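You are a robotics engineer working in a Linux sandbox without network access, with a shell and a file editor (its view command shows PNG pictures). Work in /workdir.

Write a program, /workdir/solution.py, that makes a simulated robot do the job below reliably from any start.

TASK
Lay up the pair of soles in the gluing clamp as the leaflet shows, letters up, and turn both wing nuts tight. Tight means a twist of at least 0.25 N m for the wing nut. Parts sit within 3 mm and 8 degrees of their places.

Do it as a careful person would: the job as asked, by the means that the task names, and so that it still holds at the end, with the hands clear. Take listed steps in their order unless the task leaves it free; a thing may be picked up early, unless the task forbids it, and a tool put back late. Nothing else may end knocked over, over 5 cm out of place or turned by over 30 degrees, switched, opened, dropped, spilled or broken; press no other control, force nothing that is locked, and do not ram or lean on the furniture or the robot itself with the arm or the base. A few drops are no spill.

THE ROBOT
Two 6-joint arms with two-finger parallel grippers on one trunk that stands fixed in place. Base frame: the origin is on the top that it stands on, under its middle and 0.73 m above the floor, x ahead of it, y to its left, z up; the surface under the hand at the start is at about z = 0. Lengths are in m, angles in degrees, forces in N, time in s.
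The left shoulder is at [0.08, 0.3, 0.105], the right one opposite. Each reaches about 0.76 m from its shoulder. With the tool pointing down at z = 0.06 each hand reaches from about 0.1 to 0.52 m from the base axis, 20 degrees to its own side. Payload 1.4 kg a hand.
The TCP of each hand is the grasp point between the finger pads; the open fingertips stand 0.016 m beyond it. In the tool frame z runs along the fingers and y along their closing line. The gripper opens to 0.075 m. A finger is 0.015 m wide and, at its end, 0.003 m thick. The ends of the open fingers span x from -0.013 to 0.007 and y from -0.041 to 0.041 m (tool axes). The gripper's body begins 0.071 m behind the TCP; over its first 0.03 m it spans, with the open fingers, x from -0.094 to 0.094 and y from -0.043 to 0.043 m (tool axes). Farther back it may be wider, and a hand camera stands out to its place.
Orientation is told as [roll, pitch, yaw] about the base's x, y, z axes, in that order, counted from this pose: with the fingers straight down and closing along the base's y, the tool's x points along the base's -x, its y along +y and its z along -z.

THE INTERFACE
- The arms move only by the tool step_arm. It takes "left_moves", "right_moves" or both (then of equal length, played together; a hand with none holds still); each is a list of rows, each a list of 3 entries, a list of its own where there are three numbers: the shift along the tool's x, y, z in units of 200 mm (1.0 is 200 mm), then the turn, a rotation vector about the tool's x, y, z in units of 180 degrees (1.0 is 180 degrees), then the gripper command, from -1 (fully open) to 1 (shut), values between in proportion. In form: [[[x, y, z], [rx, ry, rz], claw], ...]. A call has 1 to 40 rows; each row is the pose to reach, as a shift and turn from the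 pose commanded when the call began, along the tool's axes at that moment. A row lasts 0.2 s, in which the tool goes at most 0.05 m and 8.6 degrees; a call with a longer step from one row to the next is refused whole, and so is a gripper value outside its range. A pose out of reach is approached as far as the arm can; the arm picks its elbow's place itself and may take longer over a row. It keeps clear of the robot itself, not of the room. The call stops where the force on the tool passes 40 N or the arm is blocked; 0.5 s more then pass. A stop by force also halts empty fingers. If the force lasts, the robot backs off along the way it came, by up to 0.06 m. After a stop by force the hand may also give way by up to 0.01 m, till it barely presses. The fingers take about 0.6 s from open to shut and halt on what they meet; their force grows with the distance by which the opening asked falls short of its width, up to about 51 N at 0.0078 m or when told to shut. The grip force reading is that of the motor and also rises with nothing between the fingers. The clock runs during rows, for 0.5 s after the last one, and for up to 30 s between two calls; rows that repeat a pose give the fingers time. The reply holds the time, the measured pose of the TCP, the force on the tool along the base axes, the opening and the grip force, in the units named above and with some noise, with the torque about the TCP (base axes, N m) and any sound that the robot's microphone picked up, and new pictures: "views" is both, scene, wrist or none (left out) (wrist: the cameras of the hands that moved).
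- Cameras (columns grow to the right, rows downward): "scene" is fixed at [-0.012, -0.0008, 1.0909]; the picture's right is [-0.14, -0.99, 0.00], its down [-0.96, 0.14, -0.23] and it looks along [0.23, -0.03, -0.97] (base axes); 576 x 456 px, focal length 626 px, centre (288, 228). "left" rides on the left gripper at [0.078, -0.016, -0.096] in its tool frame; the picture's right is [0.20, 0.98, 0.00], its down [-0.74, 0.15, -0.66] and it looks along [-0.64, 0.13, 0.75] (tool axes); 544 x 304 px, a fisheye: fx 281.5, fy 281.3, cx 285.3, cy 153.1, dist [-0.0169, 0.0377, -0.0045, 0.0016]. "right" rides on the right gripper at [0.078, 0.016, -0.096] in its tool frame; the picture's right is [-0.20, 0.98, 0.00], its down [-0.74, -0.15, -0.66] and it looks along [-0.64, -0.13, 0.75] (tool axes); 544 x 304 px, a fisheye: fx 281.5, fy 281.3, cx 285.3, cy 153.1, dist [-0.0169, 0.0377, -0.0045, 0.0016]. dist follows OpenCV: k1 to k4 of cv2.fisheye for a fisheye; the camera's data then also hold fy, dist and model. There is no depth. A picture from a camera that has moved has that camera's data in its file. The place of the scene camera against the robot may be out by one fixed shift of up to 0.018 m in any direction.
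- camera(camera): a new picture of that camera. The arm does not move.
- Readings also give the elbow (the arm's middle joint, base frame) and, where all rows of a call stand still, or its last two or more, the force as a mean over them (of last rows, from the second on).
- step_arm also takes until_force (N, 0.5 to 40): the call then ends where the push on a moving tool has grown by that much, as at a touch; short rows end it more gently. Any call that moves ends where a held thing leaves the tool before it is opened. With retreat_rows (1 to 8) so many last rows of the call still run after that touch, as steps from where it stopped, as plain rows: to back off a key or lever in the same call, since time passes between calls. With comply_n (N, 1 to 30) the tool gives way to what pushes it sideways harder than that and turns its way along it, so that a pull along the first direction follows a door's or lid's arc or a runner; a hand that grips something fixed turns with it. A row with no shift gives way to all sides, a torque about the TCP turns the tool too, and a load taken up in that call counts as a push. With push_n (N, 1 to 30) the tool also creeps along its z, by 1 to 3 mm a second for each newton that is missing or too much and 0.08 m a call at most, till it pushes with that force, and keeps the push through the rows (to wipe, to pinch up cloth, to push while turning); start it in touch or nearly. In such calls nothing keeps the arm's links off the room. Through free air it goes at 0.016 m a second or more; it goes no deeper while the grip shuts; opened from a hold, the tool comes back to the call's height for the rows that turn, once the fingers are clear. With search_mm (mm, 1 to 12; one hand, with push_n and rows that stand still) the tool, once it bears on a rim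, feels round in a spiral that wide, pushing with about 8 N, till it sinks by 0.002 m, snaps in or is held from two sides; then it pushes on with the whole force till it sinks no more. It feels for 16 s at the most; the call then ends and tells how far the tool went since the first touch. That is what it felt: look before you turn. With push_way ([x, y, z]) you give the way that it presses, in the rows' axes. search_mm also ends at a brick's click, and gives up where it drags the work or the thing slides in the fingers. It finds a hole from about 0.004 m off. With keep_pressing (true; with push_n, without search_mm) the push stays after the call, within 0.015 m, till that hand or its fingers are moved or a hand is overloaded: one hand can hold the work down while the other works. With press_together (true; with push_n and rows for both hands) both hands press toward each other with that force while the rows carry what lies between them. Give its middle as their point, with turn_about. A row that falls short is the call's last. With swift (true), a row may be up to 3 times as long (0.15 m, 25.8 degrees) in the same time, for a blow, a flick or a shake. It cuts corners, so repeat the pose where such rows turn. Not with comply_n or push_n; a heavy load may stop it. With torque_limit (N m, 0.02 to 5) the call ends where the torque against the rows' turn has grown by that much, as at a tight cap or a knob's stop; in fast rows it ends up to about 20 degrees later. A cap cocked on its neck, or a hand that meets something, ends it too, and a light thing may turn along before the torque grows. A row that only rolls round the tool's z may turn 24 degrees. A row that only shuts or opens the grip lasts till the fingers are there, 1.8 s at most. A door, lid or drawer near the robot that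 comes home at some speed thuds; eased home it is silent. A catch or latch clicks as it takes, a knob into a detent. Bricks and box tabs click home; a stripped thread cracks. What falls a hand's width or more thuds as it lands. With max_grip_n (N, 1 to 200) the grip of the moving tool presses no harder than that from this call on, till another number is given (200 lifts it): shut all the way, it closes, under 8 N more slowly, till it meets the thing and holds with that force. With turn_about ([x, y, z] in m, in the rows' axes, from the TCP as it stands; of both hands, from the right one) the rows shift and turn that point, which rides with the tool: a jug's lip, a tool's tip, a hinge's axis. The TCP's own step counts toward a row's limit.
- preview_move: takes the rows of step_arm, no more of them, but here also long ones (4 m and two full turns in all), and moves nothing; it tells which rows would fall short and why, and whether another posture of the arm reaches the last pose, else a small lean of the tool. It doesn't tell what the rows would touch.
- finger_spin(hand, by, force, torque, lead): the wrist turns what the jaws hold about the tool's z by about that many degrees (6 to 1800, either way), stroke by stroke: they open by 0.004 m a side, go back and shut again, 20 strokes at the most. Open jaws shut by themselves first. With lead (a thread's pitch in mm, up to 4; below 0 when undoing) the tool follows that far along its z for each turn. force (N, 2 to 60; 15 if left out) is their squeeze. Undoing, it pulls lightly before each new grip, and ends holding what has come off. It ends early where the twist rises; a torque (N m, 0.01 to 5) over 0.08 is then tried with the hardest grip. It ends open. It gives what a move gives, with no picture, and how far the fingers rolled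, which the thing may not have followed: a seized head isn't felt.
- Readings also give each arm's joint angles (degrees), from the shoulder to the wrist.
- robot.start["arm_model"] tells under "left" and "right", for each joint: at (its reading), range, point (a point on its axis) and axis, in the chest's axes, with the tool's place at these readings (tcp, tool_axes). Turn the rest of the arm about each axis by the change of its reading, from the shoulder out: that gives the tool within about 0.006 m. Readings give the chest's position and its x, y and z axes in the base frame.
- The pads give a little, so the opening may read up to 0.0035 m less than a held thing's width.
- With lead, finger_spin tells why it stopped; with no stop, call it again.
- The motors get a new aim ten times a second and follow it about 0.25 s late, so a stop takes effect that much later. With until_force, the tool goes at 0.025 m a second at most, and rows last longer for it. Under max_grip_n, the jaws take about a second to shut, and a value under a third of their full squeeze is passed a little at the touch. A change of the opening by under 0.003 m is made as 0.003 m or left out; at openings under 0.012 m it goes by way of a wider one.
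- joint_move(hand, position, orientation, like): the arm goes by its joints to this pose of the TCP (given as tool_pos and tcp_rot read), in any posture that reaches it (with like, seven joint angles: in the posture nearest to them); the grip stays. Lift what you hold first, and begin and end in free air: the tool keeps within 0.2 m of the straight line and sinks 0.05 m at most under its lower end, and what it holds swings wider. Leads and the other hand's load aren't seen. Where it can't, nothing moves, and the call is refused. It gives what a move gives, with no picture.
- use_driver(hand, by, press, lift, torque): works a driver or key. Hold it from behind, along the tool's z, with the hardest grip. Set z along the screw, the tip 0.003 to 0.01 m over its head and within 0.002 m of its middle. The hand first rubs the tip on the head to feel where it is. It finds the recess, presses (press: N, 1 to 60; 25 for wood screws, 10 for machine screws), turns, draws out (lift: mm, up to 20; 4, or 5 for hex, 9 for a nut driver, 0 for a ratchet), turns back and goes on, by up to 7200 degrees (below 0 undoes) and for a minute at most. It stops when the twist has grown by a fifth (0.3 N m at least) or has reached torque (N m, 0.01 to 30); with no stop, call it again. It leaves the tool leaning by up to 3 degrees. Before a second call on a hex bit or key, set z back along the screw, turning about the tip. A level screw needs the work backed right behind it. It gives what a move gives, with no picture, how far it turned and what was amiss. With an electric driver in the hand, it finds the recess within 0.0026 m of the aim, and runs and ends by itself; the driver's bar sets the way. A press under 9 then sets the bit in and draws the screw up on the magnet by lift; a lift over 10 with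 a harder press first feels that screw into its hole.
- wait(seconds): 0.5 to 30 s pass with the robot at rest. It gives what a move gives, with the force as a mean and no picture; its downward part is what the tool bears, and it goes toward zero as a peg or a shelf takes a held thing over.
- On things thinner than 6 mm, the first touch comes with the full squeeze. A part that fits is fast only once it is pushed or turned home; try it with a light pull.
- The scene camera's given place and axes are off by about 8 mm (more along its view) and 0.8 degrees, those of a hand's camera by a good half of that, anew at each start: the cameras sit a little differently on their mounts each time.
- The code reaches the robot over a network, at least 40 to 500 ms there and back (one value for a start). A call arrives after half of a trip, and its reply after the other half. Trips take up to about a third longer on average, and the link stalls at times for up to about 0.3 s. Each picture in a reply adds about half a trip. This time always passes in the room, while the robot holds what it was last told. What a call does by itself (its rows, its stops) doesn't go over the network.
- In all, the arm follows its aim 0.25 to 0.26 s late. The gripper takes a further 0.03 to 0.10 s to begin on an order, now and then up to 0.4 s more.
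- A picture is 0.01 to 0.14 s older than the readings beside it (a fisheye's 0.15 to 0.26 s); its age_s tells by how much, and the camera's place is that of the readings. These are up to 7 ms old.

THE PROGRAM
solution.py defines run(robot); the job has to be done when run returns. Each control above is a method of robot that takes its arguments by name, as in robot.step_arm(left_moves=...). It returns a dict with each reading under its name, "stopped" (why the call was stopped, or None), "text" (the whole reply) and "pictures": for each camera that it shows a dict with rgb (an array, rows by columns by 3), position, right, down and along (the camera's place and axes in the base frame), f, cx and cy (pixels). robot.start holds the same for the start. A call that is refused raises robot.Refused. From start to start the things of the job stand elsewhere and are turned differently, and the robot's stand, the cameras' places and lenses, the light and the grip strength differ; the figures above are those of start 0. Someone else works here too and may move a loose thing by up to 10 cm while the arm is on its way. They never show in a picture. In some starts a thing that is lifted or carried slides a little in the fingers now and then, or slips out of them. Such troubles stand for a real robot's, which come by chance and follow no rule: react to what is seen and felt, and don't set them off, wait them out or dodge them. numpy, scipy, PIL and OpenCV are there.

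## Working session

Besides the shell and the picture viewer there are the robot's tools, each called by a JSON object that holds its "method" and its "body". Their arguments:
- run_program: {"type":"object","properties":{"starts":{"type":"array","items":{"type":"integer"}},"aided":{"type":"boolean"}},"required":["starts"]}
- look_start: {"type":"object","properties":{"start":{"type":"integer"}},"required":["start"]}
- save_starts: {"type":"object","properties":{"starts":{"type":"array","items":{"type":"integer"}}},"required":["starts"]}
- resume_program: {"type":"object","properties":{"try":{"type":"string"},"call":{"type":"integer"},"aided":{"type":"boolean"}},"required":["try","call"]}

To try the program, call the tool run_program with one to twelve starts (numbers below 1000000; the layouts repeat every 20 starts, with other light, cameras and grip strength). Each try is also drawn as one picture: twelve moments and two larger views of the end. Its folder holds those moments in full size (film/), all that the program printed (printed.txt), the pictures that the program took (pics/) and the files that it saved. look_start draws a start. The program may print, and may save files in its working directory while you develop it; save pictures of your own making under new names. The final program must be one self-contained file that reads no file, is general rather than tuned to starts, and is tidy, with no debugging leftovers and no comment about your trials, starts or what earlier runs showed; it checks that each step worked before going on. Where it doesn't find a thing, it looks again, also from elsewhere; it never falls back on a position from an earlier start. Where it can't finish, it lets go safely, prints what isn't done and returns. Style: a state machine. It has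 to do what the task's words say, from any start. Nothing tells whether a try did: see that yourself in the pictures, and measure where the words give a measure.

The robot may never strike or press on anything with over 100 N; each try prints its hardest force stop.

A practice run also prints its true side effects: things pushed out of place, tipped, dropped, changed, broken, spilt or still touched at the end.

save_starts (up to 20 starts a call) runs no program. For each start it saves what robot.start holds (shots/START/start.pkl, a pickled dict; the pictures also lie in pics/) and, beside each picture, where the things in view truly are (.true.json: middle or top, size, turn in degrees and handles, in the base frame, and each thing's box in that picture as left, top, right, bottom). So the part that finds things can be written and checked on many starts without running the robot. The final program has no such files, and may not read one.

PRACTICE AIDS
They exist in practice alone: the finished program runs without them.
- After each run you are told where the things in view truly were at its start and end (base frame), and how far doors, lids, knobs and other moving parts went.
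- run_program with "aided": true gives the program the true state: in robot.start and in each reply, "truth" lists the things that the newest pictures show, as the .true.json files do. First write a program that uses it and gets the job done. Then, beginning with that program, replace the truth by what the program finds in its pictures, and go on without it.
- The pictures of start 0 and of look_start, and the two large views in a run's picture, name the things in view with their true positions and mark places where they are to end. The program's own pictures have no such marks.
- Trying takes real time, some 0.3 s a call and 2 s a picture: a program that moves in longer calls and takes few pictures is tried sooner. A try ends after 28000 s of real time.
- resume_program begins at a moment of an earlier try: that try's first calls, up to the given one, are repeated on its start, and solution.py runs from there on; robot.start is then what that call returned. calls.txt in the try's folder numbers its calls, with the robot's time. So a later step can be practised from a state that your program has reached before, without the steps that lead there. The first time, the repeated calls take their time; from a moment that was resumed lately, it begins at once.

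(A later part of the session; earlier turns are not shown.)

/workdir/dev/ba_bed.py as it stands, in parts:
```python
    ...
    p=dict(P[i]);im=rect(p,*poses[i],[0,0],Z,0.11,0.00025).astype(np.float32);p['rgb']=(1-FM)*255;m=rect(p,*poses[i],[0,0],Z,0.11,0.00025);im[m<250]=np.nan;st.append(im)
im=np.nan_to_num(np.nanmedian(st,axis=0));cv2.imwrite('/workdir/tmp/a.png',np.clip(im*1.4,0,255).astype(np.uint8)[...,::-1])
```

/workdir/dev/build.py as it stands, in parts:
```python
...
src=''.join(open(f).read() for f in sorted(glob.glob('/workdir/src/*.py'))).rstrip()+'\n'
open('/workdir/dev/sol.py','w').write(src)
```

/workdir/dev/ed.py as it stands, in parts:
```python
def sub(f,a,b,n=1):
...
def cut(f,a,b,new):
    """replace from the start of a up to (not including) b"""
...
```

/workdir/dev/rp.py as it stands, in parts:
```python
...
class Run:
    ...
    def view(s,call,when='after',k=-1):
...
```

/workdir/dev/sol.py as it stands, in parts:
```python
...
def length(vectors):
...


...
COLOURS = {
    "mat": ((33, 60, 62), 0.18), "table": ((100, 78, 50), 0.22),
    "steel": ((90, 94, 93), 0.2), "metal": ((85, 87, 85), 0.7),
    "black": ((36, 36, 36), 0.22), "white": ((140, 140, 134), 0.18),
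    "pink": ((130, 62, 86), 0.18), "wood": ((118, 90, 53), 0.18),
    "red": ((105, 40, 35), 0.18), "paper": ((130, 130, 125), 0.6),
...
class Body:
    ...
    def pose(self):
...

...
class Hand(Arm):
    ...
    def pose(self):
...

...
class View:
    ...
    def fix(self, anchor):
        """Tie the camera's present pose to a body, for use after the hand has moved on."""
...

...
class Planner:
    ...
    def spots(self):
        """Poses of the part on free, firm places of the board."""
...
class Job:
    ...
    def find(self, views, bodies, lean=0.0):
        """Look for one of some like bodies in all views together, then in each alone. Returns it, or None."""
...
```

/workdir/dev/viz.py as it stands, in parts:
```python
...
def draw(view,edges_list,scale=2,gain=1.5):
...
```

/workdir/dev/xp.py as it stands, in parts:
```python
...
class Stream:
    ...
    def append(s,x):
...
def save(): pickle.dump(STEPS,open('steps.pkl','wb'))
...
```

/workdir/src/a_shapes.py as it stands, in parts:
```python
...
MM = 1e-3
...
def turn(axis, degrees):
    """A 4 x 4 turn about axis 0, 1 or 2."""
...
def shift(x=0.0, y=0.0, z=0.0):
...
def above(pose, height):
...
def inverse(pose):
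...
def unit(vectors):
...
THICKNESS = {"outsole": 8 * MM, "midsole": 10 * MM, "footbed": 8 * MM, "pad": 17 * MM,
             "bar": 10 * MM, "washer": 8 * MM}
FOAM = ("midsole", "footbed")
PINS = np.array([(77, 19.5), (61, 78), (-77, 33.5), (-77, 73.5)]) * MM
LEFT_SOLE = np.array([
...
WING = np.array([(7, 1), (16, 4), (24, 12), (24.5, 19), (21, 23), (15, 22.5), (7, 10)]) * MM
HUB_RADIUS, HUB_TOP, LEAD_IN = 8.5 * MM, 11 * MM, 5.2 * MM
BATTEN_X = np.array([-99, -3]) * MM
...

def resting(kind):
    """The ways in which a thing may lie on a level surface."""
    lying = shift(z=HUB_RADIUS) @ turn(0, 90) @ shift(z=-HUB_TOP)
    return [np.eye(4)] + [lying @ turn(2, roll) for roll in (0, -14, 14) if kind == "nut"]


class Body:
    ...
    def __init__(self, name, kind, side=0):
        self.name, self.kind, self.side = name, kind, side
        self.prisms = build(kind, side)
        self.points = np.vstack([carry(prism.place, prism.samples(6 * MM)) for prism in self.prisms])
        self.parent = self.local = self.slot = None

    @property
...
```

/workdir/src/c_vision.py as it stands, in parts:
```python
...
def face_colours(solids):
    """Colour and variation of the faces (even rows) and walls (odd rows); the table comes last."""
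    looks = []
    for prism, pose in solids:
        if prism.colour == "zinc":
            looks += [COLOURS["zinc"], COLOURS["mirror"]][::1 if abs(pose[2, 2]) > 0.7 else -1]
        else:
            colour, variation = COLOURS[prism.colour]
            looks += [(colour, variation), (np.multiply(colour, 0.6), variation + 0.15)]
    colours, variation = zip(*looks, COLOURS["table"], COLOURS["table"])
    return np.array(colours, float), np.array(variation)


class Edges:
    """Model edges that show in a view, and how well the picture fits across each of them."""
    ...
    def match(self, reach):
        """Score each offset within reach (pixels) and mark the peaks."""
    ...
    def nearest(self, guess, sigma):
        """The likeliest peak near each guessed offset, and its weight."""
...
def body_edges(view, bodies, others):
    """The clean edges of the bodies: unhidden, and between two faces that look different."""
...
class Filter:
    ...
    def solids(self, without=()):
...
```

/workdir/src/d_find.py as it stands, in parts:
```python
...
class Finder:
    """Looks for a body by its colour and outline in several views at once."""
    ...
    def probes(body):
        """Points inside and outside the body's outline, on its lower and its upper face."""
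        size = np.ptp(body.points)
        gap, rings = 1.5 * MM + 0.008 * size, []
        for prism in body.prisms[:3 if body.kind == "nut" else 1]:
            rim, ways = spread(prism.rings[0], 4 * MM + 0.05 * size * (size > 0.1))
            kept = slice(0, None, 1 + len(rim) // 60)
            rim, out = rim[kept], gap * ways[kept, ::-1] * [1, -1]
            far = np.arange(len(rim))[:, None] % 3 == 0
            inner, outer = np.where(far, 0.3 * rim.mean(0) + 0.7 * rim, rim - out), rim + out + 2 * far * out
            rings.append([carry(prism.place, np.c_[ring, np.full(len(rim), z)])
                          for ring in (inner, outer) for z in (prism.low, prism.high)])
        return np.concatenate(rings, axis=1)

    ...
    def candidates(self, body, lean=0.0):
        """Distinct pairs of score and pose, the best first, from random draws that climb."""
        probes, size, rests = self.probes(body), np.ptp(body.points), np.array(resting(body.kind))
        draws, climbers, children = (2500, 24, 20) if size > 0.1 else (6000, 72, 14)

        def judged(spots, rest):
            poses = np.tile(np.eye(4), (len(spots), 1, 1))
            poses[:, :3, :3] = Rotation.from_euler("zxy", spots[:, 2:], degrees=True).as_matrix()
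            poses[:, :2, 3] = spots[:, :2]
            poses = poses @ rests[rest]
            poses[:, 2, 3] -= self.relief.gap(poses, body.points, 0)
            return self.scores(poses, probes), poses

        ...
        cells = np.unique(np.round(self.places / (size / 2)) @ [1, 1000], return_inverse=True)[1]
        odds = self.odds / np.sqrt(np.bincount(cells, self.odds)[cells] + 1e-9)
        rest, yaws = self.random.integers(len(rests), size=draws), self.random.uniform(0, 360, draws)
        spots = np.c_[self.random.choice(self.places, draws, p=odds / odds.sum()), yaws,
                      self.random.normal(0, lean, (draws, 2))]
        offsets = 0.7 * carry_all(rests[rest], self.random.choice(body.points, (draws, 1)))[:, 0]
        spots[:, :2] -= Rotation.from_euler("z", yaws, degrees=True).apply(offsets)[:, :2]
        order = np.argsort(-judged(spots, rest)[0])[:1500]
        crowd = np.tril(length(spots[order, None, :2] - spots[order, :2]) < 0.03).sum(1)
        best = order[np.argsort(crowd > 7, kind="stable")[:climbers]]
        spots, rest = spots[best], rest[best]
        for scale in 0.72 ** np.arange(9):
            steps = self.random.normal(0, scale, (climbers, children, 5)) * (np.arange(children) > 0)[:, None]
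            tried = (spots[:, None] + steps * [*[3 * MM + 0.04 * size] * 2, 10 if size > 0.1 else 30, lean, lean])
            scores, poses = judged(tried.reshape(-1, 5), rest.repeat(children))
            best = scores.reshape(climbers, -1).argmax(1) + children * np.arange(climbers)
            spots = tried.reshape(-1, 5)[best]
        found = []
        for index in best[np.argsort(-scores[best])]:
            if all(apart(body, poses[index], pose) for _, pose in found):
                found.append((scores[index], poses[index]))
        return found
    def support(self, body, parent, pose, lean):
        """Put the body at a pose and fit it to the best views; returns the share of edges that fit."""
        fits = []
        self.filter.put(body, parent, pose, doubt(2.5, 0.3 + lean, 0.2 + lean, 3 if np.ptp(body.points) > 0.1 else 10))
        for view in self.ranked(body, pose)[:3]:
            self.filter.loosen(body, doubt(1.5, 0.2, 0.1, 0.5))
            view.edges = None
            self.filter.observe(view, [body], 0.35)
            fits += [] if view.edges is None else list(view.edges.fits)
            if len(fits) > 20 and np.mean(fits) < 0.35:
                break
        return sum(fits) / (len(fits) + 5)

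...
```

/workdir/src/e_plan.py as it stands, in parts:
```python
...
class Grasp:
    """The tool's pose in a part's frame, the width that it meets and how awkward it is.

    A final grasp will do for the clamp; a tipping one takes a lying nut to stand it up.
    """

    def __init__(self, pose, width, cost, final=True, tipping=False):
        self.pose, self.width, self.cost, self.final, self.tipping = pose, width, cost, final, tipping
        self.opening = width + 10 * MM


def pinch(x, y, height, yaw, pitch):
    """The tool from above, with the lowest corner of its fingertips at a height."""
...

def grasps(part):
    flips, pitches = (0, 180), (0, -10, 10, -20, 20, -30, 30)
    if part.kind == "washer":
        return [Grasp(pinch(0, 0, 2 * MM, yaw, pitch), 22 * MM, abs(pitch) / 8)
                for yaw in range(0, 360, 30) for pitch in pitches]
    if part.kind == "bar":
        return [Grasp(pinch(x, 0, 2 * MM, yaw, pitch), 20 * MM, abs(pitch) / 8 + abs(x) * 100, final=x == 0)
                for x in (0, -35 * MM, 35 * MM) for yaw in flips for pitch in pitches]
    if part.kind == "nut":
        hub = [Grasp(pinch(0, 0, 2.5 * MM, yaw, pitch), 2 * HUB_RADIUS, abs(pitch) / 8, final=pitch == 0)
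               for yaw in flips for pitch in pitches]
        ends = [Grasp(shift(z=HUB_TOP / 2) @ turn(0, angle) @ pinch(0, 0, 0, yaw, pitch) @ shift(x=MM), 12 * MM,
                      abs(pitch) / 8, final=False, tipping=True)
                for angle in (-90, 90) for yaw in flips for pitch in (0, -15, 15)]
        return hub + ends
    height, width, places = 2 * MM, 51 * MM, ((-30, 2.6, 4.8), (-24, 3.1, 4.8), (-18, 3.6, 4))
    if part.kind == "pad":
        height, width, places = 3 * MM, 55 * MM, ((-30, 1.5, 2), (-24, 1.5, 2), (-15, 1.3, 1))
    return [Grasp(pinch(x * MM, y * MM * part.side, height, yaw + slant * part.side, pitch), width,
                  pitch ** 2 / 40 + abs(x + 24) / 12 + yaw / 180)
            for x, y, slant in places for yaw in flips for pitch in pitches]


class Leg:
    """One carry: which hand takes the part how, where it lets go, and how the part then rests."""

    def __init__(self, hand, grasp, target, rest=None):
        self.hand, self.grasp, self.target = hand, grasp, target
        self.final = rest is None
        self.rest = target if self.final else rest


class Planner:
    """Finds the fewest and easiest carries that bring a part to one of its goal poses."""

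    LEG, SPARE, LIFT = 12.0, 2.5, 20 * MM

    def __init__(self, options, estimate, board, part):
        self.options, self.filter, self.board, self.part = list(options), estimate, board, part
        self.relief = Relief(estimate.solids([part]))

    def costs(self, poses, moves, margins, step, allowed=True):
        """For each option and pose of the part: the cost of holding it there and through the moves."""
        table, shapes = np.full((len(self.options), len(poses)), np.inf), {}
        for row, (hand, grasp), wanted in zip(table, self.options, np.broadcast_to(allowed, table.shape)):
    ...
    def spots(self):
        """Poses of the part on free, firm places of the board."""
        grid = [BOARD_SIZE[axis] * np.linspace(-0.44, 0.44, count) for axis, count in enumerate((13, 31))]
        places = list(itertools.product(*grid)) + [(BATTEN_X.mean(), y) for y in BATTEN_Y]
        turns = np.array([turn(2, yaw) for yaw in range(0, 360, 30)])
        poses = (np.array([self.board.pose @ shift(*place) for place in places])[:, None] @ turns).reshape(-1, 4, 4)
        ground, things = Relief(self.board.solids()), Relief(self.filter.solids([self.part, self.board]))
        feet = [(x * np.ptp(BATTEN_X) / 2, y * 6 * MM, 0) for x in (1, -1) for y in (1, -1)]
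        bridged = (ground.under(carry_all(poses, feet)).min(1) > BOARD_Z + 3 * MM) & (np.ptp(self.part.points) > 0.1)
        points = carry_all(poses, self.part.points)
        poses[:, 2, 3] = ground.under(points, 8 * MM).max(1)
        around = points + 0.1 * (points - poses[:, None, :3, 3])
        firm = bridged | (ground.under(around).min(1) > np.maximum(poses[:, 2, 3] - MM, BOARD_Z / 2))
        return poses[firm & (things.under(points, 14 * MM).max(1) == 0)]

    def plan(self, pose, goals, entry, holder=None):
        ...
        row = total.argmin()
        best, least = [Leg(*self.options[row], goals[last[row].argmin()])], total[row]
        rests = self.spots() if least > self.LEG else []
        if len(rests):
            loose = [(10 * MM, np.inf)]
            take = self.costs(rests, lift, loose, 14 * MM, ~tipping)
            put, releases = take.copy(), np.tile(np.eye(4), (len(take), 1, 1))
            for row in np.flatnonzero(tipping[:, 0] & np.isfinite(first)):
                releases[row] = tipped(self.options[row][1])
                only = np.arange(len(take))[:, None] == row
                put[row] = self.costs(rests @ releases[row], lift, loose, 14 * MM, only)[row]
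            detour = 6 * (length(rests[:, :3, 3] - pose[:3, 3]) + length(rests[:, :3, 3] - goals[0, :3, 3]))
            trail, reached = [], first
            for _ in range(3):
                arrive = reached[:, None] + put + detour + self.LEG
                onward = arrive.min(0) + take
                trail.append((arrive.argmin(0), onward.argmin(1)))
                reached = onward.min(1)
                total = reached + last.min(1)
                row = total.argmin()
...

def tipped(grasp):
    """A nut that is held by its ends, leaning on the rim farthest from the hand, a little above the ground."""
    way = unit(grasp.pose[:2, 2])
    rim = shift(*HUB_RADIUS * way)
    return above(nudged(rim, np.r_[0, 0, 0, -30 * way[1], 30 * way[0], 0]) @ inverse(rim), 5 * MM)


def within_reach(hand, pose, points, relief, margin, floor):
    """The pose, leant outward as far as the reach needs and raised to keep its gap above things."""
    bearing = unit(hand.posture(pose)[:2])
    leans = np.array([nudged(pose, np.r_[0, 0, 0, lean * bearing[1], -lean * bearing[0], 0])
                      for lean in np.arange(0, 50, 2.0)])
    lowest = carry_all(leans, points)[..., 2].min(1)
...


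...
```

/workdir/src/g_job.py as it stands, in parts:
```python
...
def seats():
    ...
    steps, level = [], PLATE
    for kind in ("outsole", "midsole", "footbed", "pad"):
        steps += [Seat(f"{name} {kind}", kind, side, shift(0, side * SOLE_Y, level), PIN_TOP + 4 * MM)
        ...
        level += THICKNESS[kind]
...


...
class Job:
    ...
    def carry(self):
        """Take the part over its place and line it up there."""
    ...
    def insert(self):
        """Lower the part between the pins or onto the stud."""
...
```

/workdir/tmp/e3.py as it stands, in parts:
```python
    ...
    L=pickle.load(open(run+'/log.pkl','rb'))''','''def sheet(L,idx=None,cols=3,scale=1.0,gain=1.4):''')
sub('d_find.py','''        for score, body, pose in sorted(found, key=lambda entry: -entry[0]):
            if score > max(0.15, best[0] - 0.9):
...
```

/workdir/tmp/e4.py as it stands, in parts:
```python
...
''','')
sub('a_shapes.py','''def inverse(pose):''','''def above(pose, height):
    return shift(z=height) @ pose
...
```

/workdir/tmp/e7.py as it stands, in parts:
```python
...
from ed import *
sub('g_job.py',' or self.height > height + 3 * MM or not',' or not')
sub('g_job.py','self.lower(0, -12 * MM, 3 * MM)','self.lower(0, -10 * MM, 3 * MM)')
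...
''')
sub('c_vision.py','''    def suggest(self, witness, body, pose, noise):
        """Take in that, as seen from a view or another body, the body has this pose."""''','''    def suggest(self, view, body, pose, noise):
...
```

```bash
cd /workdir; cp -r src bak/src_1230_0600; cat dev/ed.py; cat dev/build.py; cat > tmp/e1.py <<'E'
import sys; sys.path.insert(0,'/workdir/dev')
from ed import *
sub('a_shapes.py','''def resting(kind):
    """The ways in which a thing may lie on a level surface."""
    lying = shift(z=HUB_RADIUS) @ turn(0, 90) @ shift(z=-HUB_TOP)
    return [np.eye(4)] + [lying @ turn(2, roll) for roll in (0, -14, 14) if kind == "nut"]
''','''def resting(kind, fallen):
    """The ways in which a thing may lie; after a fall it may also lean on something or stand on its edge."""
    lying = shift(z=HUB_RADIUS) @ turn(0, 90) @ shift(z=-HUB_TOP)
    ways = [np.eye(4)] + [lying @ turn(2, roll) for roll in (0, -14, 14) if kind == "nut"]
    rolls = range(-120, 121, 30) if kind in SOLES else (30, 60, 90)
    return np.array(ways + [turn(0, roll) for roll in rolls if fallen])
''')
sub('a_shapes.py','''FOAM = ("midsole", "footbed")
''','''SOLES, FOAM = ("outsole", "midsole", "footbed", "pad"), ("midsole", "footbed")
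''')
sub('g_job.py','''for kind in ("outsole", "midsole", "footbed", "pad"):''','''for kind in SOLES:''')
sub('d_find.py','''np.ptp(body.points), np.array(resting(body.kind))
        draws, climbers, children = (2500, 24, 20) if size > 0.1 else (6000, 72, 14)
''','''np.ptp(body.points), resting(body.kind, lean > 0)
        draws, climbers, children = (2500, 24, 20) if size > 0.1 else (6000, 72, 14)
        if lean:
            draws, climbers = 10000, 72
''')
E
python3 tmp/e1.py; python3 dev/build.py; cat dev/tfind*.py | head -60
```

```text
def sub(f,a,b,n=1):
    f='/workdir/src/'+f if '/' not in f else f
    s=open(f).read();assert a in s,(f,a);assert n!=1 or s.count(a)==1,('many',f,a);open(f,'w').write(s.replace(a,b))
def cut(f,a,b,new):
    """replace from the start of a up to (not including) b"""
    f='/workdir/src/'+f if '/' not in f else f
    s=open(f).read();i=s.index(a);j=s.index(b,i+1) if b else len(s);open(f,'w').write(s[:i]+new+s[j:])
import glob
src=''.join(open(f).read() for f in sorted(glob.glob('/workdir/src/*.py'))).rstrip()+'\n'
open('/workdir/dev/sol.py','w').write(src)
from rp import *
import time
def load(name):
    d=glob.glob('/workdir/runs/%s*'%name)[0];L=pickle.load(open(d+'/log.pkl','rb'));job=Job(Dummy(L[0][2]))
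    views=[View(h,L[0][2]['pictures'][h.name]) for h in job.hands]
    for n,k,o in L[1:]:
        if n=='camera': h=job.hands[k['camera']=='right'];views.append(View(h,o['pictures'][h.name]))
        else:
            for h in job.hands: h.read(o)
    return job,views,bodies_of(layout(int(d.split('start')[1])%20))
RUNS=['021_start%d'%s for s in (20,21,29,35,38,39)]
if __name__=='__main__':
  for name in RUNS:
    job,views,B=load(name);F=job.filter;t=time.time();tr={b.kind:p for b,p in B}
    print(name,[h.gain for h in job.hands])
    c=Finder(F,views,'mat',[]).candidates(job.board,swing=25)
    print(' board',fmt(tr['board']),*['%.2f %s'%(s,fmt(p)) for s,p in c[:2]],'%.1fs'%(time.time()-t))
    F.put(job.board,None,c[0][1],doubt(15,.2,.05,2));F.furniture=furniture(job.board)
    for h in job.hands:
        t=time.time();c=Finder(F,[v for v in views if v.hand is h],'steel',[]).candidates(job.bed)
        print(' bed',fmt(tr['bed']),*['%.2f %s'%(s,fmt(p)) for s,p in c[:2]],'%.1fs'%(time.time()-t))
from tfind import *
import sol
sol.note=lambda *a:print('  ',*[('%.2f'%x if isinstance(x,float) else x) for x in a],end=';')
for name in (sys.argv[1:] or RUNS):
    job,views,B=load(name);F=job.filter;t=time.time();tr={b.kind:p for b,p in B}
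    full=job.board.prisms;job.board.prisms=full[:2]
    ok=job.orient(views);print()
    rel=lambda:fmt(inverse(inverse(tr['bed'])@tr['board'])@inverse(job.bed.pose)@job.board.pose)
    print(name,ok,'bed',fmt(inverse(tr['bed'])@job.bed.pose),'board err',rel(),'%.0fs'%(time.time()-t))
    if not ok: continue
    qs=[]
    for v in sorted(views,key=lambda v:length((carry(v.camera,(0,0,.25))-job.bed.pose[:3,3])[:2])):
        job.rig.recall(v.hand,v.joints);job.anchor(v);f=F.observe_fingers(v);v.fix(job.board);qs.append('%s%d:%.2f'%(v.hand.name[0],views.index(v),v.anchored))
    print('  ',*qs);print('   board err',rel(),fmt(job.board.pose))
    F.furniture=furniture(job.board);job.board.prisms=full
    pickle.dump((job,views,B),open('/workdir/tmp/%s.pkl'%name,'wb'))
from tfind import *
import sol
for name in (sys.argv[1:] or RUNS):
    job,views,B=pickle.load(open('/workdir/tmp/%s.pkl'%name,'rb'));tr={b.kind:p for b,p in B};t=time.time();Finder.trace.clear()
    job.find_parts(views);W=tr['board']@inverse(job.board.pose)
    def err(b,pose):
        c=[p for x,p in B if x.kind==b.kind];p=min(c,key=lambda p:length((p-W@pose)[:2,3]));x=[x for x,q in B if q is p][0]
        d=between(p,W@pose);per={'bar':180,'washer':1,'nut':180 if tilt(p)<30 else 360}.get(b.kind,360)
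        return '%s%.0f,%.0f,%.0f/%.0f%s'%('WRONG' if x.side!=b.side else '',*d[:3]*1000,wrap(heading(W@pose)-heading(p),per),'' if abs(tilt(p)-tilt(pose))<30 else 'REST')
    print(name,'%.0fs'%(time.time()-t),*['%s:%s'%(p.kind[:3],'LOST' if p.local is None else err(p,p.pose)) for p in job.parts])
    pickle.dump((job,None,B),open('/workdir/tmp/%s_f.pkl'%name,'wb'))
    if len(sys.argv)==2:
        for s,q,b,p in Finder.trace: print('    ',b.name,s,q,err(b,p))
```

```bash
cd /workdir; export OMP_NUM_THREADS=1 OPENBLAS_NUM_THREADS=1; cat > tmp/e2.py <<'E'
import sys; sys.path.insert(0,'/workdir/dev')
from ed import *
sub('d_find.py','''        crowd = np.tril(length(spots[order, None, :2] - spots[order, :2]) < 0.03).sum(1)
''','''        alike = (rest[order, None] == rest[order]) | (lean == 0)
        crowd = np.tril(alike & (length(spots[order, None, :2] - spots[order, :2]) < 0.03)).sum(1)
''')
E
python3 tmp/e2.py; python3 dev/build.py; cat > dev/tfall.py <<'E'
from rp import *
import time,sys
from PIL import Image
def refind(name,cs,seeds=3,show=True,index=None):
    r=Run(name);j=r.job;views=[]
    for c in cs:
        v=r.view(c,k=0);v.fix(j.board);views.append(v)
    part=[p for p in j.parts if p.local is None][0] if index is None else j.parts[index]
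    sup=Finder.support
    def support(s,b,par,pose,lean):
        q=sup(s,b,par,pose,lean);print('     cand',fmt(pose),'q%.2f'%q,fmt(b.pose));return q
    if show: Finder.support=support
    for seed in range(seeds):
        part.local=None;j.filter.random=np.random.default_rng(seed);t=time.time()
        ok=j.find(views,[part],8);print(part.name,ok and fmt(part.pose),'%.0fs'%(time.time()-t))
    Finder.support=sup
    if ok:
        ims=[]
        for v in views:
            e=body_edges(v,[part],j.filter.solids([part]))
            if len(e.points): e.match(3);o,w=e.nearest(np.zeros(len(e.points)),1);e.fits=(w>0)&(abs(o)<1)
            ims.append(draw(v,[e] if len(e.points) else [],1.5))
        Image.fromarray(np.hstack([np.vstack(ims[0::2]),np.vstack(ims[1::2])])).save('/workdir/tmp/a.png')
    return r,views,part
if __name__=='__main__': refind(sys.argv[1],list(map(int,sys.argv[2].split(','))))
E
cd dev; python3 tfall.py 028_start104 50,52,54,56
```

```text
     cand (278.8 -47.4 55.3 | yaw 173.0 tilt 126.4) q0.31 (278.8 -47.4 55.3 | yaw 173.0 tilt 126.4)
     cand (293.2 -42.0 54.2 | yaw 169.0 tilt 62.7) q0.22 (291.0 -43.2 45.2 | yaw 166.1 tilt 78.3)
     cand (304.5 -51.1 46.0 | yaw 168.9 tilt 122.9) q0.23 (306.2 -50.3 47.5 | yaw 166.1 tilt 116.8)
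     cand (292.2 -41.1 49.8 | yaw 169.5 tilt 63.5) q0.22 (289.7 -43.0 41.2 | yaw 166.0 tilt 78.4)
     cand (277.1 -42.5 45.7 | yaw -3.1 tilt 58.3) q0.57 (278.8 -42.3 46.1 | yaw -3.3 tilt 61.0)
     cand (277.0 -52.9 56.8 | yaw -159.7 tilt 50.7) q0.26 (274.1 -50.8 58.6 | yaw -163.6 tilt 56.3)
     cand (288.1 -44.9 37.0 | yaw -173.9 tilt 43.7) q0.34 (286.9 -43.4 43.3 | yaw -177.0 tilt 54.9)
     cand (278.3 -47.9 56.0 | yaw -171.8 tilt 96.5) q0.17 (278.3 -47.9 56.0 | yaw -171.8 tilt 96.5)
     cand (280.0 -53.5 53.5 | yaw 176.5 tilt 46.1) q0.29 (277.4 -51.9 59.6 | yaw 177.4 tilt 55.6)
     cand (297.4 -42.4 51.3 | yaw -172.5 tilt 129.8) q0.31 (293.4 -42.1 57.3 | yaw -176.6 tilt 124.1)
     cand (270.4 -38.3 34.7 | yaw 173.7 tilt 15.6) q0.13 (270.4 -38.3 34.7 | yaw 173.7 tilt 15.6)
     cand (282.1 -27.4 24.8 | yaw -156.7 tilt 16.0) q0.13 (282.1 -27.4 24.8 | yaw -156.7 tilt 16.0)
     cand (281.6 -28.3 23.4 | yaw -167.6 tilt 13.2) q0.05 (281.6 -28.3 23.4 | yaw -167.6 tilt 13.2)
     cand (267.5 -28.1 20.7 | yaw -175.0 tilt 2.0) q0.18 (267.5 -28.1 20.7 | yaw -175.0 tilt 2.0)
     cand (272.0 -25.3 18.4 | yaw -170.5 tilt 6.2) q0.11 (272.0 -25.3 18.4 | yaw -170.5 tilt 6.2)
     cand (283.0 -68.8 66.2 | yaw 30.5 tilt 77.9) q0.16 (283.0 -68.8 66.2 | yaw 30.5 tilt 77.9)
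     cand (257.5 -65.1 69.5 | yaw -155.4 tilt 97.4) q0.24 (257.5 -65.1 69.5 | yaw -155.4 tilt 97.4)
     cand (279.6 -38.7 33.4 | yaw 179.3 tilt 19.0) q0.22 (279.6 -38.7 33.4 | yaw 179.3 tilt 19.0)
     cand (308.7 -46.6 57.1 | yaw 44.7 tilt 42.8) q0.21 (308.7 -46.6 57.1 | yaw 44.7 tilt 42.8)
     cand (279.8 -34.6 26.6 | yaw -168.0 tilt 11.2) q0.14 (279.8 -34.6 26.6 | yaw -168.0 tilt 11.2)
     cand (301.3 -43.7 48.9 | yaw -5.1 tilt 57.7) q0.30 (301.3 -43.7 48.9 | yaw -5.1 tilt 57.7)
     cand (297.1 -43.1 45.4 | yaw -3.9 tilt 57.0) q0.37 (297.5 -41.0 34.6 | yaw -2.0 tilt 52.7)
     cand (301.8 -41.8 47.4 | yaw -5.0 tilt 51.4) q0.29 (301.8 -41.8 47.4 | yaw -5.0 tilt 51.4)
     cand (303.1 -42.2 34.9 | yaw -0.7 tilt 43.6) q0.37 (297.7 -43.8 34.8 | yaw -2.1 tilt 52.3)
     cand (312.7 -45.0 43.4 | yaw -3.3 tilt 48.0) q0.30 (310.8 -45.6 43.0 | yaw -3.2 tilt 52.4)
left outsole None 10s
     cand (297.3 -41.5 46.3 | yaw 173.6 tilt 60.6) q0.16 (297.3 -41.5 46.3 | yaw 173.6 tilt 60.6)
     cand (283.4 -51.4 51.8 | yaw 165.3 tilt 119.4) q0.20 (285.6 -47.5 58.7 | yaw 168.9 tilt 114.4)
     cand (285.6 -42.2 47.3 | yaw -4.4 tilt 59.1) q0.51 (279.2 -41.0 44.8 | yaw -3.2 tilt 60.7)
     cand (290.4 -37.3 43.3 | yaw 175.4 tilt 52.5) q0.16 (290.4 -37.3 43.3 | yaw 175.4 tilt 52.5)
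     cand (300.9 -58.2 52.8 | yaw -4.9 tilt 100.8) q0.22 (300.9 -58.2 52.8 | yaw -4.9 tilt 100.8)
     cand (275.1 -49.4 65.9 | yaw -168.2 tilt 106.3) q0.09 (275.1 -49.4 65.9 | yaw -168.2 tilt 106.3)
     cand (279.8 -50.6 68.2 | yaw -176.2 tilt 127.9) q0.16 (279.8 -50.6 68.2 | yaw -176.2 tilt 127.9)
     cand (296.0 -44.1 55.6 | yaw -172.1 tilt 128.8) q0.22 (293.1 -43.4 59.9 | yaw -175.7 tilt 123.9)
     cand (286.5 -45.5 35.6 | yaw -173.2 tilt 40.4) q0.28 (286.5 -45.5 35.6 | yaw -173.2 tilt 40.4)
     cand (278.7 -47.3 50.2 | yaw -172.7 tilt 91.4) q0.16 (278.7 -47.3 50.2 | yaw -172.7 tilt 91.4)
     cand (280.7 -25.8 20.1 | yaw -163.2 tilt 9.3) q0.12 (280.7 -25.8 20.1 | yaw -163.2 tilt 9.3)
     cand (278.2 -31.4 30.3 | yaw -161.5 tilt 18.4) q0.22 (278.2 -31.4 30.3 | yaw -161.5 tilt 18.4)
     cand (311.8 -24.7 23.3 | yaw -169.1 tilt 10.6) q0.06 (311.8 -24.7 23.3 | yaw -169.1 tilt 10.6)
     cand (325.4 -23.8 21.8 | yaw -157.4 tilt 9.6) q0.03 (325.4 -23.8 21.8 | yaw -157.4 tilt 9.6)
     cand (283.5 -44.1 33.9 | yaw 0.2 tilt 14.9) q0.22 (283.5 -44.1 33.9 | yaw 0.2 tilt 14.9)
     cand (271.8 -75.4 78.9 | yaw 27.1 tilt 102.8) q0.05 (271.8 -75.4 78.9 | yaw 27.1 tilt 102.8)
     cand (265.9 -50.7 54.6 | yaw -168.1 tilt 84.7) q0.03 (265.9 -50.7 54.6 | yaw -168.1 tilt 84.7)
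     cand (301.7 -62.3 60.8 | yaw 20.0 tilt 86.8) q0.25 (301.7 -62.3 60.8 | yaw 20.0 tilt 86.8)
     cand (279.1 -66.4 65.0 | yaw 27.4 tilt 78.2) q0.18 (279.1 -66.4 65.0 | yaw 27.4 tilt 78.2)
     cand (270.9 -70.0 66.3 | yaw 22.3 tilt 83.3) q0.26 (270.9 -70.0 66.3 | yaw 22.3 tilt 83.3)
     cand (277.7 -41.4 46.7 | yaw -4.0 tilt 62.2) q0.57 (277.5 -42.6 46.3 | yaw -3.2 tilt 61.0)
     cand (275.1 -41.0 48.7 | yaw -2.8 tilt 61.1) q0.56 (277.5 -42.9 46.5 | yaw -3.3 tilt 61.1)
     cand (303.2 -38.0 47.1 | yaw -2.2 tilt 43.9) q0.30 (303.2 -39.8 43.1 | yaw -4.1 tilt 53.2)
     cand (300.6 -40.6 42.1 | yaw -5.5 tilt 54.4) q0.28 (303.1 -39.7 45.1 | yaw -4.7 tilt 53.2)
     cand (303.6 -37.9 42.9 | yaw -0.0 tilt 36.9) q0.28 (303.4 -39.9 39.8 | yaw -4.1 tilt 53.0)
left outsole None 9s
     cand (289.7 -41.0 51.6 | yaw 173.8 tilt 60.8) q0.24 (289.7 -41.0 51.6 | yaw 173.8 tilt 60.8)
     cand (278.8 -48.3 53.2 | yaw 175.9 tilt 83.2) q0.29 (278.8 -48.3 53.2 | yaw 175.9 tilt 83.2)
     cand (296.3 -43.0 46.4 | yaw 174.6 tilt 56.8) q0.30 (296.3 -43.0 46.4 | yaw 174.6 tilt 56.8)
     cand (282.5 -37.1 54.6 | yaw 172.5 tilt 121.2) q0.21 (282.5 -37.1 54.6 | yaw 172.5 tilt 121.2)
     cand (283.9 -37.5 42.9 | yaw -174.7 tilt 61.4) q0.31 (282.2 -39.6 41.6 | yaw -174.9 tilt 62.2)
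     cand (277.7 -54.4 59.3 | yaw -175.0 tilt 50.1) q0.30 (280.2 -52.3 60.7 | yaw -177.1 tilt 55.7)
     cand (290.4 -45.9 59.7 | yaw -169.2 tilt 127.8) q0.23 (286.2 -45.0 63.1 | yaw -173.9 tilt 123.6)
     cand (280.5 -42.0 49.3 | yaw -175.9 tilt 131.7) q0.25 (280.5 -42.0 49.3 | yaw -175.9 tilt 131.7)
     cand (269.0 -44.9 35.8 | yaw -173.1 tilt 41.1) q0.24 (269.6 -45.5 38.6 | yaw -175.9 tilt 43.6)
     cand (275.4 -47.1 60.7 | yaw 10.1 tilt 134.0) q0.11 (275.4 -47.1 60.7 | yaw 10.1 tilt 134.0)
     cand (313.2 -34.2 21.9 | yaw -2.5 tilt 3.8) q0.29 (313.2 -34.2 21.9 | yaw -2.5 tilt 3.8)
     cand (281.3 -26.7 23.9 | yaw -157.4 tilt 15.8) q0.04 (281.3 -26.7 23.9 | yaw -157.4 tilt 15.8)
     cand (305.2 -54.8 46.3 | yaw -19.6 tilt 20.3) q0.23 (305.2 -54.8 46.3 | yaw -19.6 tilt 20.3)
     cand (283.4 -45.7 42.6 | yaw -144.5 tilt 23.9) q0.18 (283.4 -45.7 42.6 | yaw -144.5 tilt 23.9)
     cand (277.2 -27.7 23.0 | yaw -167.0 tilt 13.2) q0.11 (277.2 -27.7 23.0 | yaw -167.0 tilt 13.2)
     cand (271.8 -76.8 81.5 | yaw 30.4 tilt 104.4) q0.18 (271.8 -76.8 81.5 | yaw 30.4 tilt 104.4)
     cand (263.9 -51.1 54.4 | yaw -167.6 tilt 87.6) q0.05 (263.9 -51.1 54.4 | yaw -167.6 tilt 87.6)
     cand (288.4 -57.2 64.5 | yaw -152.9 tilt 102.4) q0.23 (288.4 -57.2 64.5 | yaw -152.9 tilt 102.4)
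     cand (293.5 -51.7 59.0 | yaw -153.0 tilt 102.2) q0.11 (293.5 -51.7 59.0 | yaw -153.0 tilt 102.2)
     cand (274.0 -50.7 50.4 | yaw -169.2 tilt 87.5) q0.08 (274.0 -50.7 50.4 | yaw -169.2 tilt 87.5)
     cand (303.6 -42.8 41.9 | yaw -5.4 tilt 48.6) q0.27 (303.6 -42.8 41.9 | yaw -5.4 tilt 48.6)
     cand (277.9 -41.3 60.2 | yaw -7.7 tilt 65.1) q0.46 (278.3 -44.1 48.7 | yaw -0.8 tilt 60.1)
     cand (304.2 -40.6 40.9 | yaw -5.7 tilt 52.7) q0.25 (304.0 -39.9 42.1 | yaw -4.6 tilt 52.7)
     cand (302.0 -50.1 48.7 | yaw 165.3 tilt 115.4) q0.25 (302.5 -49.9 49.0 | yaw 166.4 tilt 115.9)
     cand (268.8 -31.9 81.6 | yaw -178.3 tilt 109.3) q0.20 (270.1 -33.8 89.2 | yaw -176.1 tilt 111.0)
left outsole None 9s
```

```bash
cd /workdir; export OMP_NUM_THREADS=1 OPENBLAS_NUM_THREADS=1; cat > tmp/e3.py <<'E'
import sys; sys.path.insert(0,'/workdir/dev')
from ed import *
sub('c_vision.py','''        if prism.colour == "zinc":
            looks += [COLOURS["zinc"], COLOURS["mirror"]][::1 if abs(pose[2, 2]) > 0.7 else -1]
        else:
            colour, variation = COLOURS[prism.colour]
''','''        colour, variation = COLOURS[prism.colour]
        if prism.colour == "zinc":
            looks += [COLOURS["zinc"], COLOURS["mirror"]][::1 if abs(pose[2, 2]) > 0.7 else -1]
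        elif abs(pose[2, 2]) < 0.9:
            looks += [(np.multiply(colour, 0.75), variation + 0.15)] * 2
        else:
''')
E
python3 tmp/e3.py; python3 dev/build.py; cd dev;  python3 tfall.py 028_start104 50,52,54,56 | grep -v "q0.[0-3]"
```

```text
     cand (277.1 -42.5 45.7 | yaw -3.1 tilt 58.3) q0.75 (278.8 -42.1 45.9 | yaw -3.2 tilt 60.9)
left outsole (278.8 -42.1 45.9 | yaw -3.2 tilt 60.9) 2s
     cand (287.7 -42.5 48.2 | yaw -4.2 tilt 60.3) q0.67 (279.9 -40.4 44.3 | yaw -3.2 tilt 60.5)
left outsole (279.9 -40.4 44.3 | yaw -3.2 tilt 60.5) 2s
     cand (284.2 -42.0 47.6 | yaw -4.1 tilt 59.2) q0.75 (277.4 -42.2 45.9 | yaw -3.2 tilt 60.9)
     cand (298.4 -43.2 44.5 | yaw -2.9 tilt 55.1) q0.48 (296.5 -43.4 49.4 | yaw -4.8 tilt 59.8)
     cand (286.3 -42.3 54.1 | yaw -7.9 tilt 58.9) q0.71 (278.2 -41.2 45.1 | yaw -3.2 tilt 60.7)
left outsole (277.4 -42.2 45.9 | yaw -3.2 tilt 60.9) 9s
```

View /workdir/tmp/a.png

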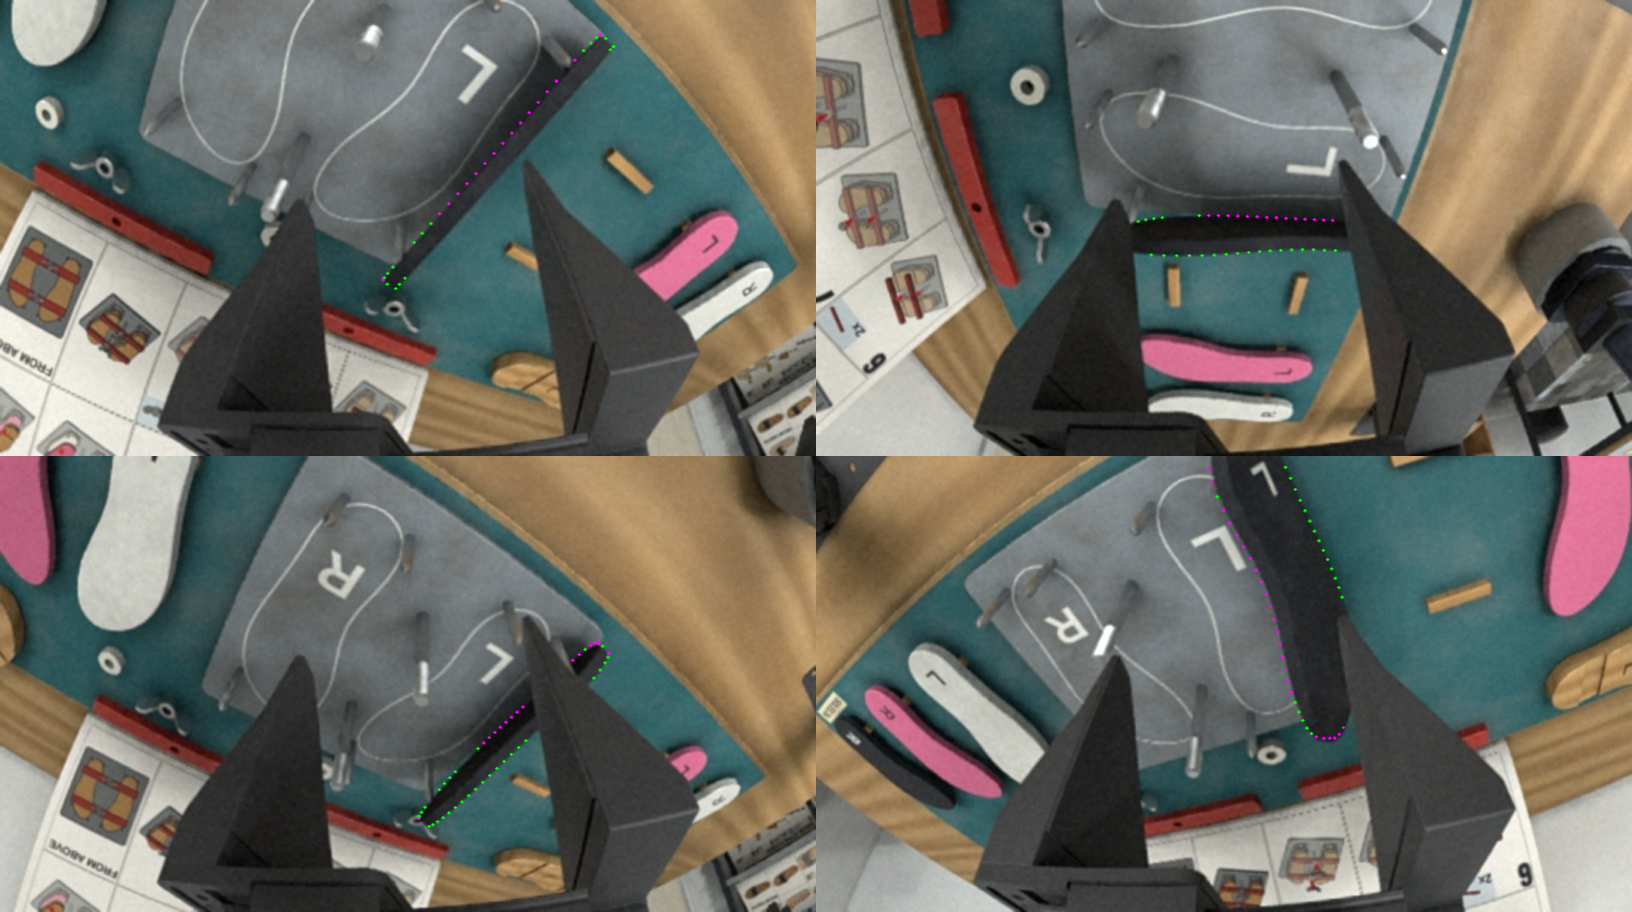

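```bash
cd /workdir; export OMP_NUM_THREADS=1 OPENBLAS_NUM_THREADS=1; cat > tmp/e4.py <<'E'
import sys; sys.path.insert(0,'/workdir/dev')
from ed import *
sub('a_shapes.py','''             "bar": 10 * MM, "washer": 8 * MM}''','''             "bar": 10 * MM, "washer": 8 * MM, "nut": 11 * MM}''')
sub('a_shapes.py','''HUB_RADIUS, HUB_TOP, LEAD_IN = 8.5 * MM, 11 * MM, 5.2 * MM''','''HUB_RADIUS, HUB_TOP, LEAD_IN = 8.5 * MM, THICKNESS["nut"], 5.2 * MM''')
sub('a_shapes.py','''        self.parent = self.local = self.slot = None
''','''        self.long = np.ptp(self.points) > 0.1
        self.parent = self.local = self.slot = None
''')
sub('d_find.py','''3 if np.ptp(body.points) > 0.1 else 10''','''3 if body.long else 10''')
sub('d_find.py','''0.05 * size * (size > 0.1))''','''0.05 * size * body.long)''')
sub('d_find.py','''(2500, 24, 20) if size > 0.1 else''','''(2500, 24, 20) if body.long else''')
sub('d_find.py','''10 if size > 0.1 else 30''','''10 if body.long else 30''')
sub('e_plan.py','''(np.ptp(self.part.points) > 0.1)''','''self.part.long''')
sub('e_plan.py','''    A final grasp will do for the clamp; a tipping one takes a lying nut to stand it up.''','''    A final grasp will do for the clamp; a tipping one takes a part on its edge, to set it right.''')
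cut('e_plan.py','def grasps(part):','class Leg:','''def side_grasps(part):
    """Grasps from above, by two opposite sides."""
    flips, pitches = (0, 180), (0, -10, 10, -20, 20, -30, 30)
    if part.kind == "washer":
        return [Grasp(pinch(0, 0, 2 * MM, yaw, pitch), 22 * MM, abs(pitch) / 8)
                for yaw in range(0, 360, 30) for pitch in pitches]
    if part.kind == "bar":
        return [Grasp(pinch(x, 0, 2 * MM, yaw, pitch), 20 * MM, abs(pitch) / 8 + abs(x) * 100, final=x == 0)
                for x in (0, -35 * MM, 35 * MM) for yaw in flips for pitch in pitches]
    if part.kind == "nut":
        return [Grasp(pinch(0, 0, 2.5 * MM, yaw, pitch), 2 * HUB_RADIUS, abs(pitch) / 8, final=pitch == 0)
                for yaw in flips for pitch in pitches]
    # Each place has its x, y, slant and width; the heel and the ball serve where the waist is hemmed in.
    height, waist = 2 * MM, [(-30, 2.6, 4.8, 51), (-24, 3.1, 4.8, 51), (-18, 3.6, 4, 51)]
    if part.kind == "pad":
        height, waist = 3 * MM, [(-30, 1.5, 2, 55), (-24, 1.5, 2, 55), (-15, 1.3, 1, 55)]
    return [Grasp(pinch(x * MM, y * MM * part.side, height, yaw + slant * part.side, pitch), width * MM,
                  pitch ** 2 / 40 + abs(x + 24) / 12 + yaw / 180 + 10 * spare, final=not spare)
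            for spare, places in enumerate((waist, [(-50, 2.3, 3, 50), (33, 0.7, -11, 63)]))
            for x, y, slant, width in places for yaw in flips for pitch in pitches]


def face_grasps(part):
    """Grasps by the upper and the lower face, over either edge."""
    found, thickness = [], THICKNESS[part.kind]
    for x, angle in itertools.product((0, -22 * MM, 22 * MM) if part.long else (0,), (-90, 90)):
        frame = shift(x, 0, thickness / 2) @ turn(0, angle)
        points = carry(inverse(frame), part.points)
        height = max(points[np.abs(points[:, 0]) < 6 * MM, 2].max() - 12 * MM, 0)
        found += [Grasp(frame @ pinch(0, 0, height, yaw, pitch) @ shift(x=MM), thickness + MM,
                        abs(pitch) / 8 + abs(x) * 100, final=False, tipping=True)
                  for yaw in (0, 180) for pitch in (0, -15, 15)]
    return found


''')
sub('e_plan.py','''    LEG, SPARE, LIFT = 12.0, 2.5, 20 * MM
''','''    LEG, SPARE, LIFT, DRAW = 12.0, 2.5, 20 * MM, 30 * MM
''')
sub('e_plan.py','''                releases[row] = tipped(self.options[row][1])
                only = np.arange(len(take))[:, None] == row
                put[row] = self.costs(rests @ releases[row], lift, loose, 14 * MM, only)[row]
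''','''                way, only = np.sign(self.options[row][1].pose[1, 2]), np.arange(len(take))[:, None] == row
                releases[row] = tipped(self.part, way)
                put[row] = np.max([self.costs(rests @ shift(y=-way * drawn) @ releases[row], lift, loose, 14 * MM, only)[row]
                                   for drawn in (0, self.DRAW)], axis=0)
''')
cut('e_plan.py','def tipped(grasp):','def within_reach','''def tipped(part, way):
    """A part that leans on its edge toward +y or -y, a little above the ground."""
    edge = shift(y=way * (way * part.points[part.points[:, 2] < 0.5 * MM, 1]).max())
    return above(edge @ turn(0, -way * (30 if part.kind == "nut" else 45)) @ inverse(edge), 5 * MM)


def backed(tool, distance):
    """The tool drawn back along the faces of its fingers, as steeply as they stand."""
    closing = tool[:3, 1]
    return shift(*distance * unit(np.array([0, 0, 1]) - closing[2] * closing)) @ tool


''')
E
python3 tmp/e4.py; sed -n 300,316p src/g_job.py
```

```text
        return self.plan if self.find(views, [part], 8) else self.survey

    def choose(self):
        """Take up the leaflet's next step."""
        self.seat = next((seat for seat in self.seats if seat.part is None), None)
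        if self.seat is None:
            return self.finish
        free = [part for part in self.parts if (part.kind, part.side) == (self.seat.kind, self.seat.side)
                and part not in self.laid]
        goal = (self.bed.pose @ self.seat.pose)[:3, 3]
        self.part = min(free, key=lambda part: length(part.pose[:3, 3] - goal) if part.known else np.inf)
        self.options = [(hand, grasp) for hand in self.hands for grasp in grasps(self.part)]
        self.tries = self.searches = 0
        note("Step:", self.seat.name)
        return self.plan

    def plan(self):
```

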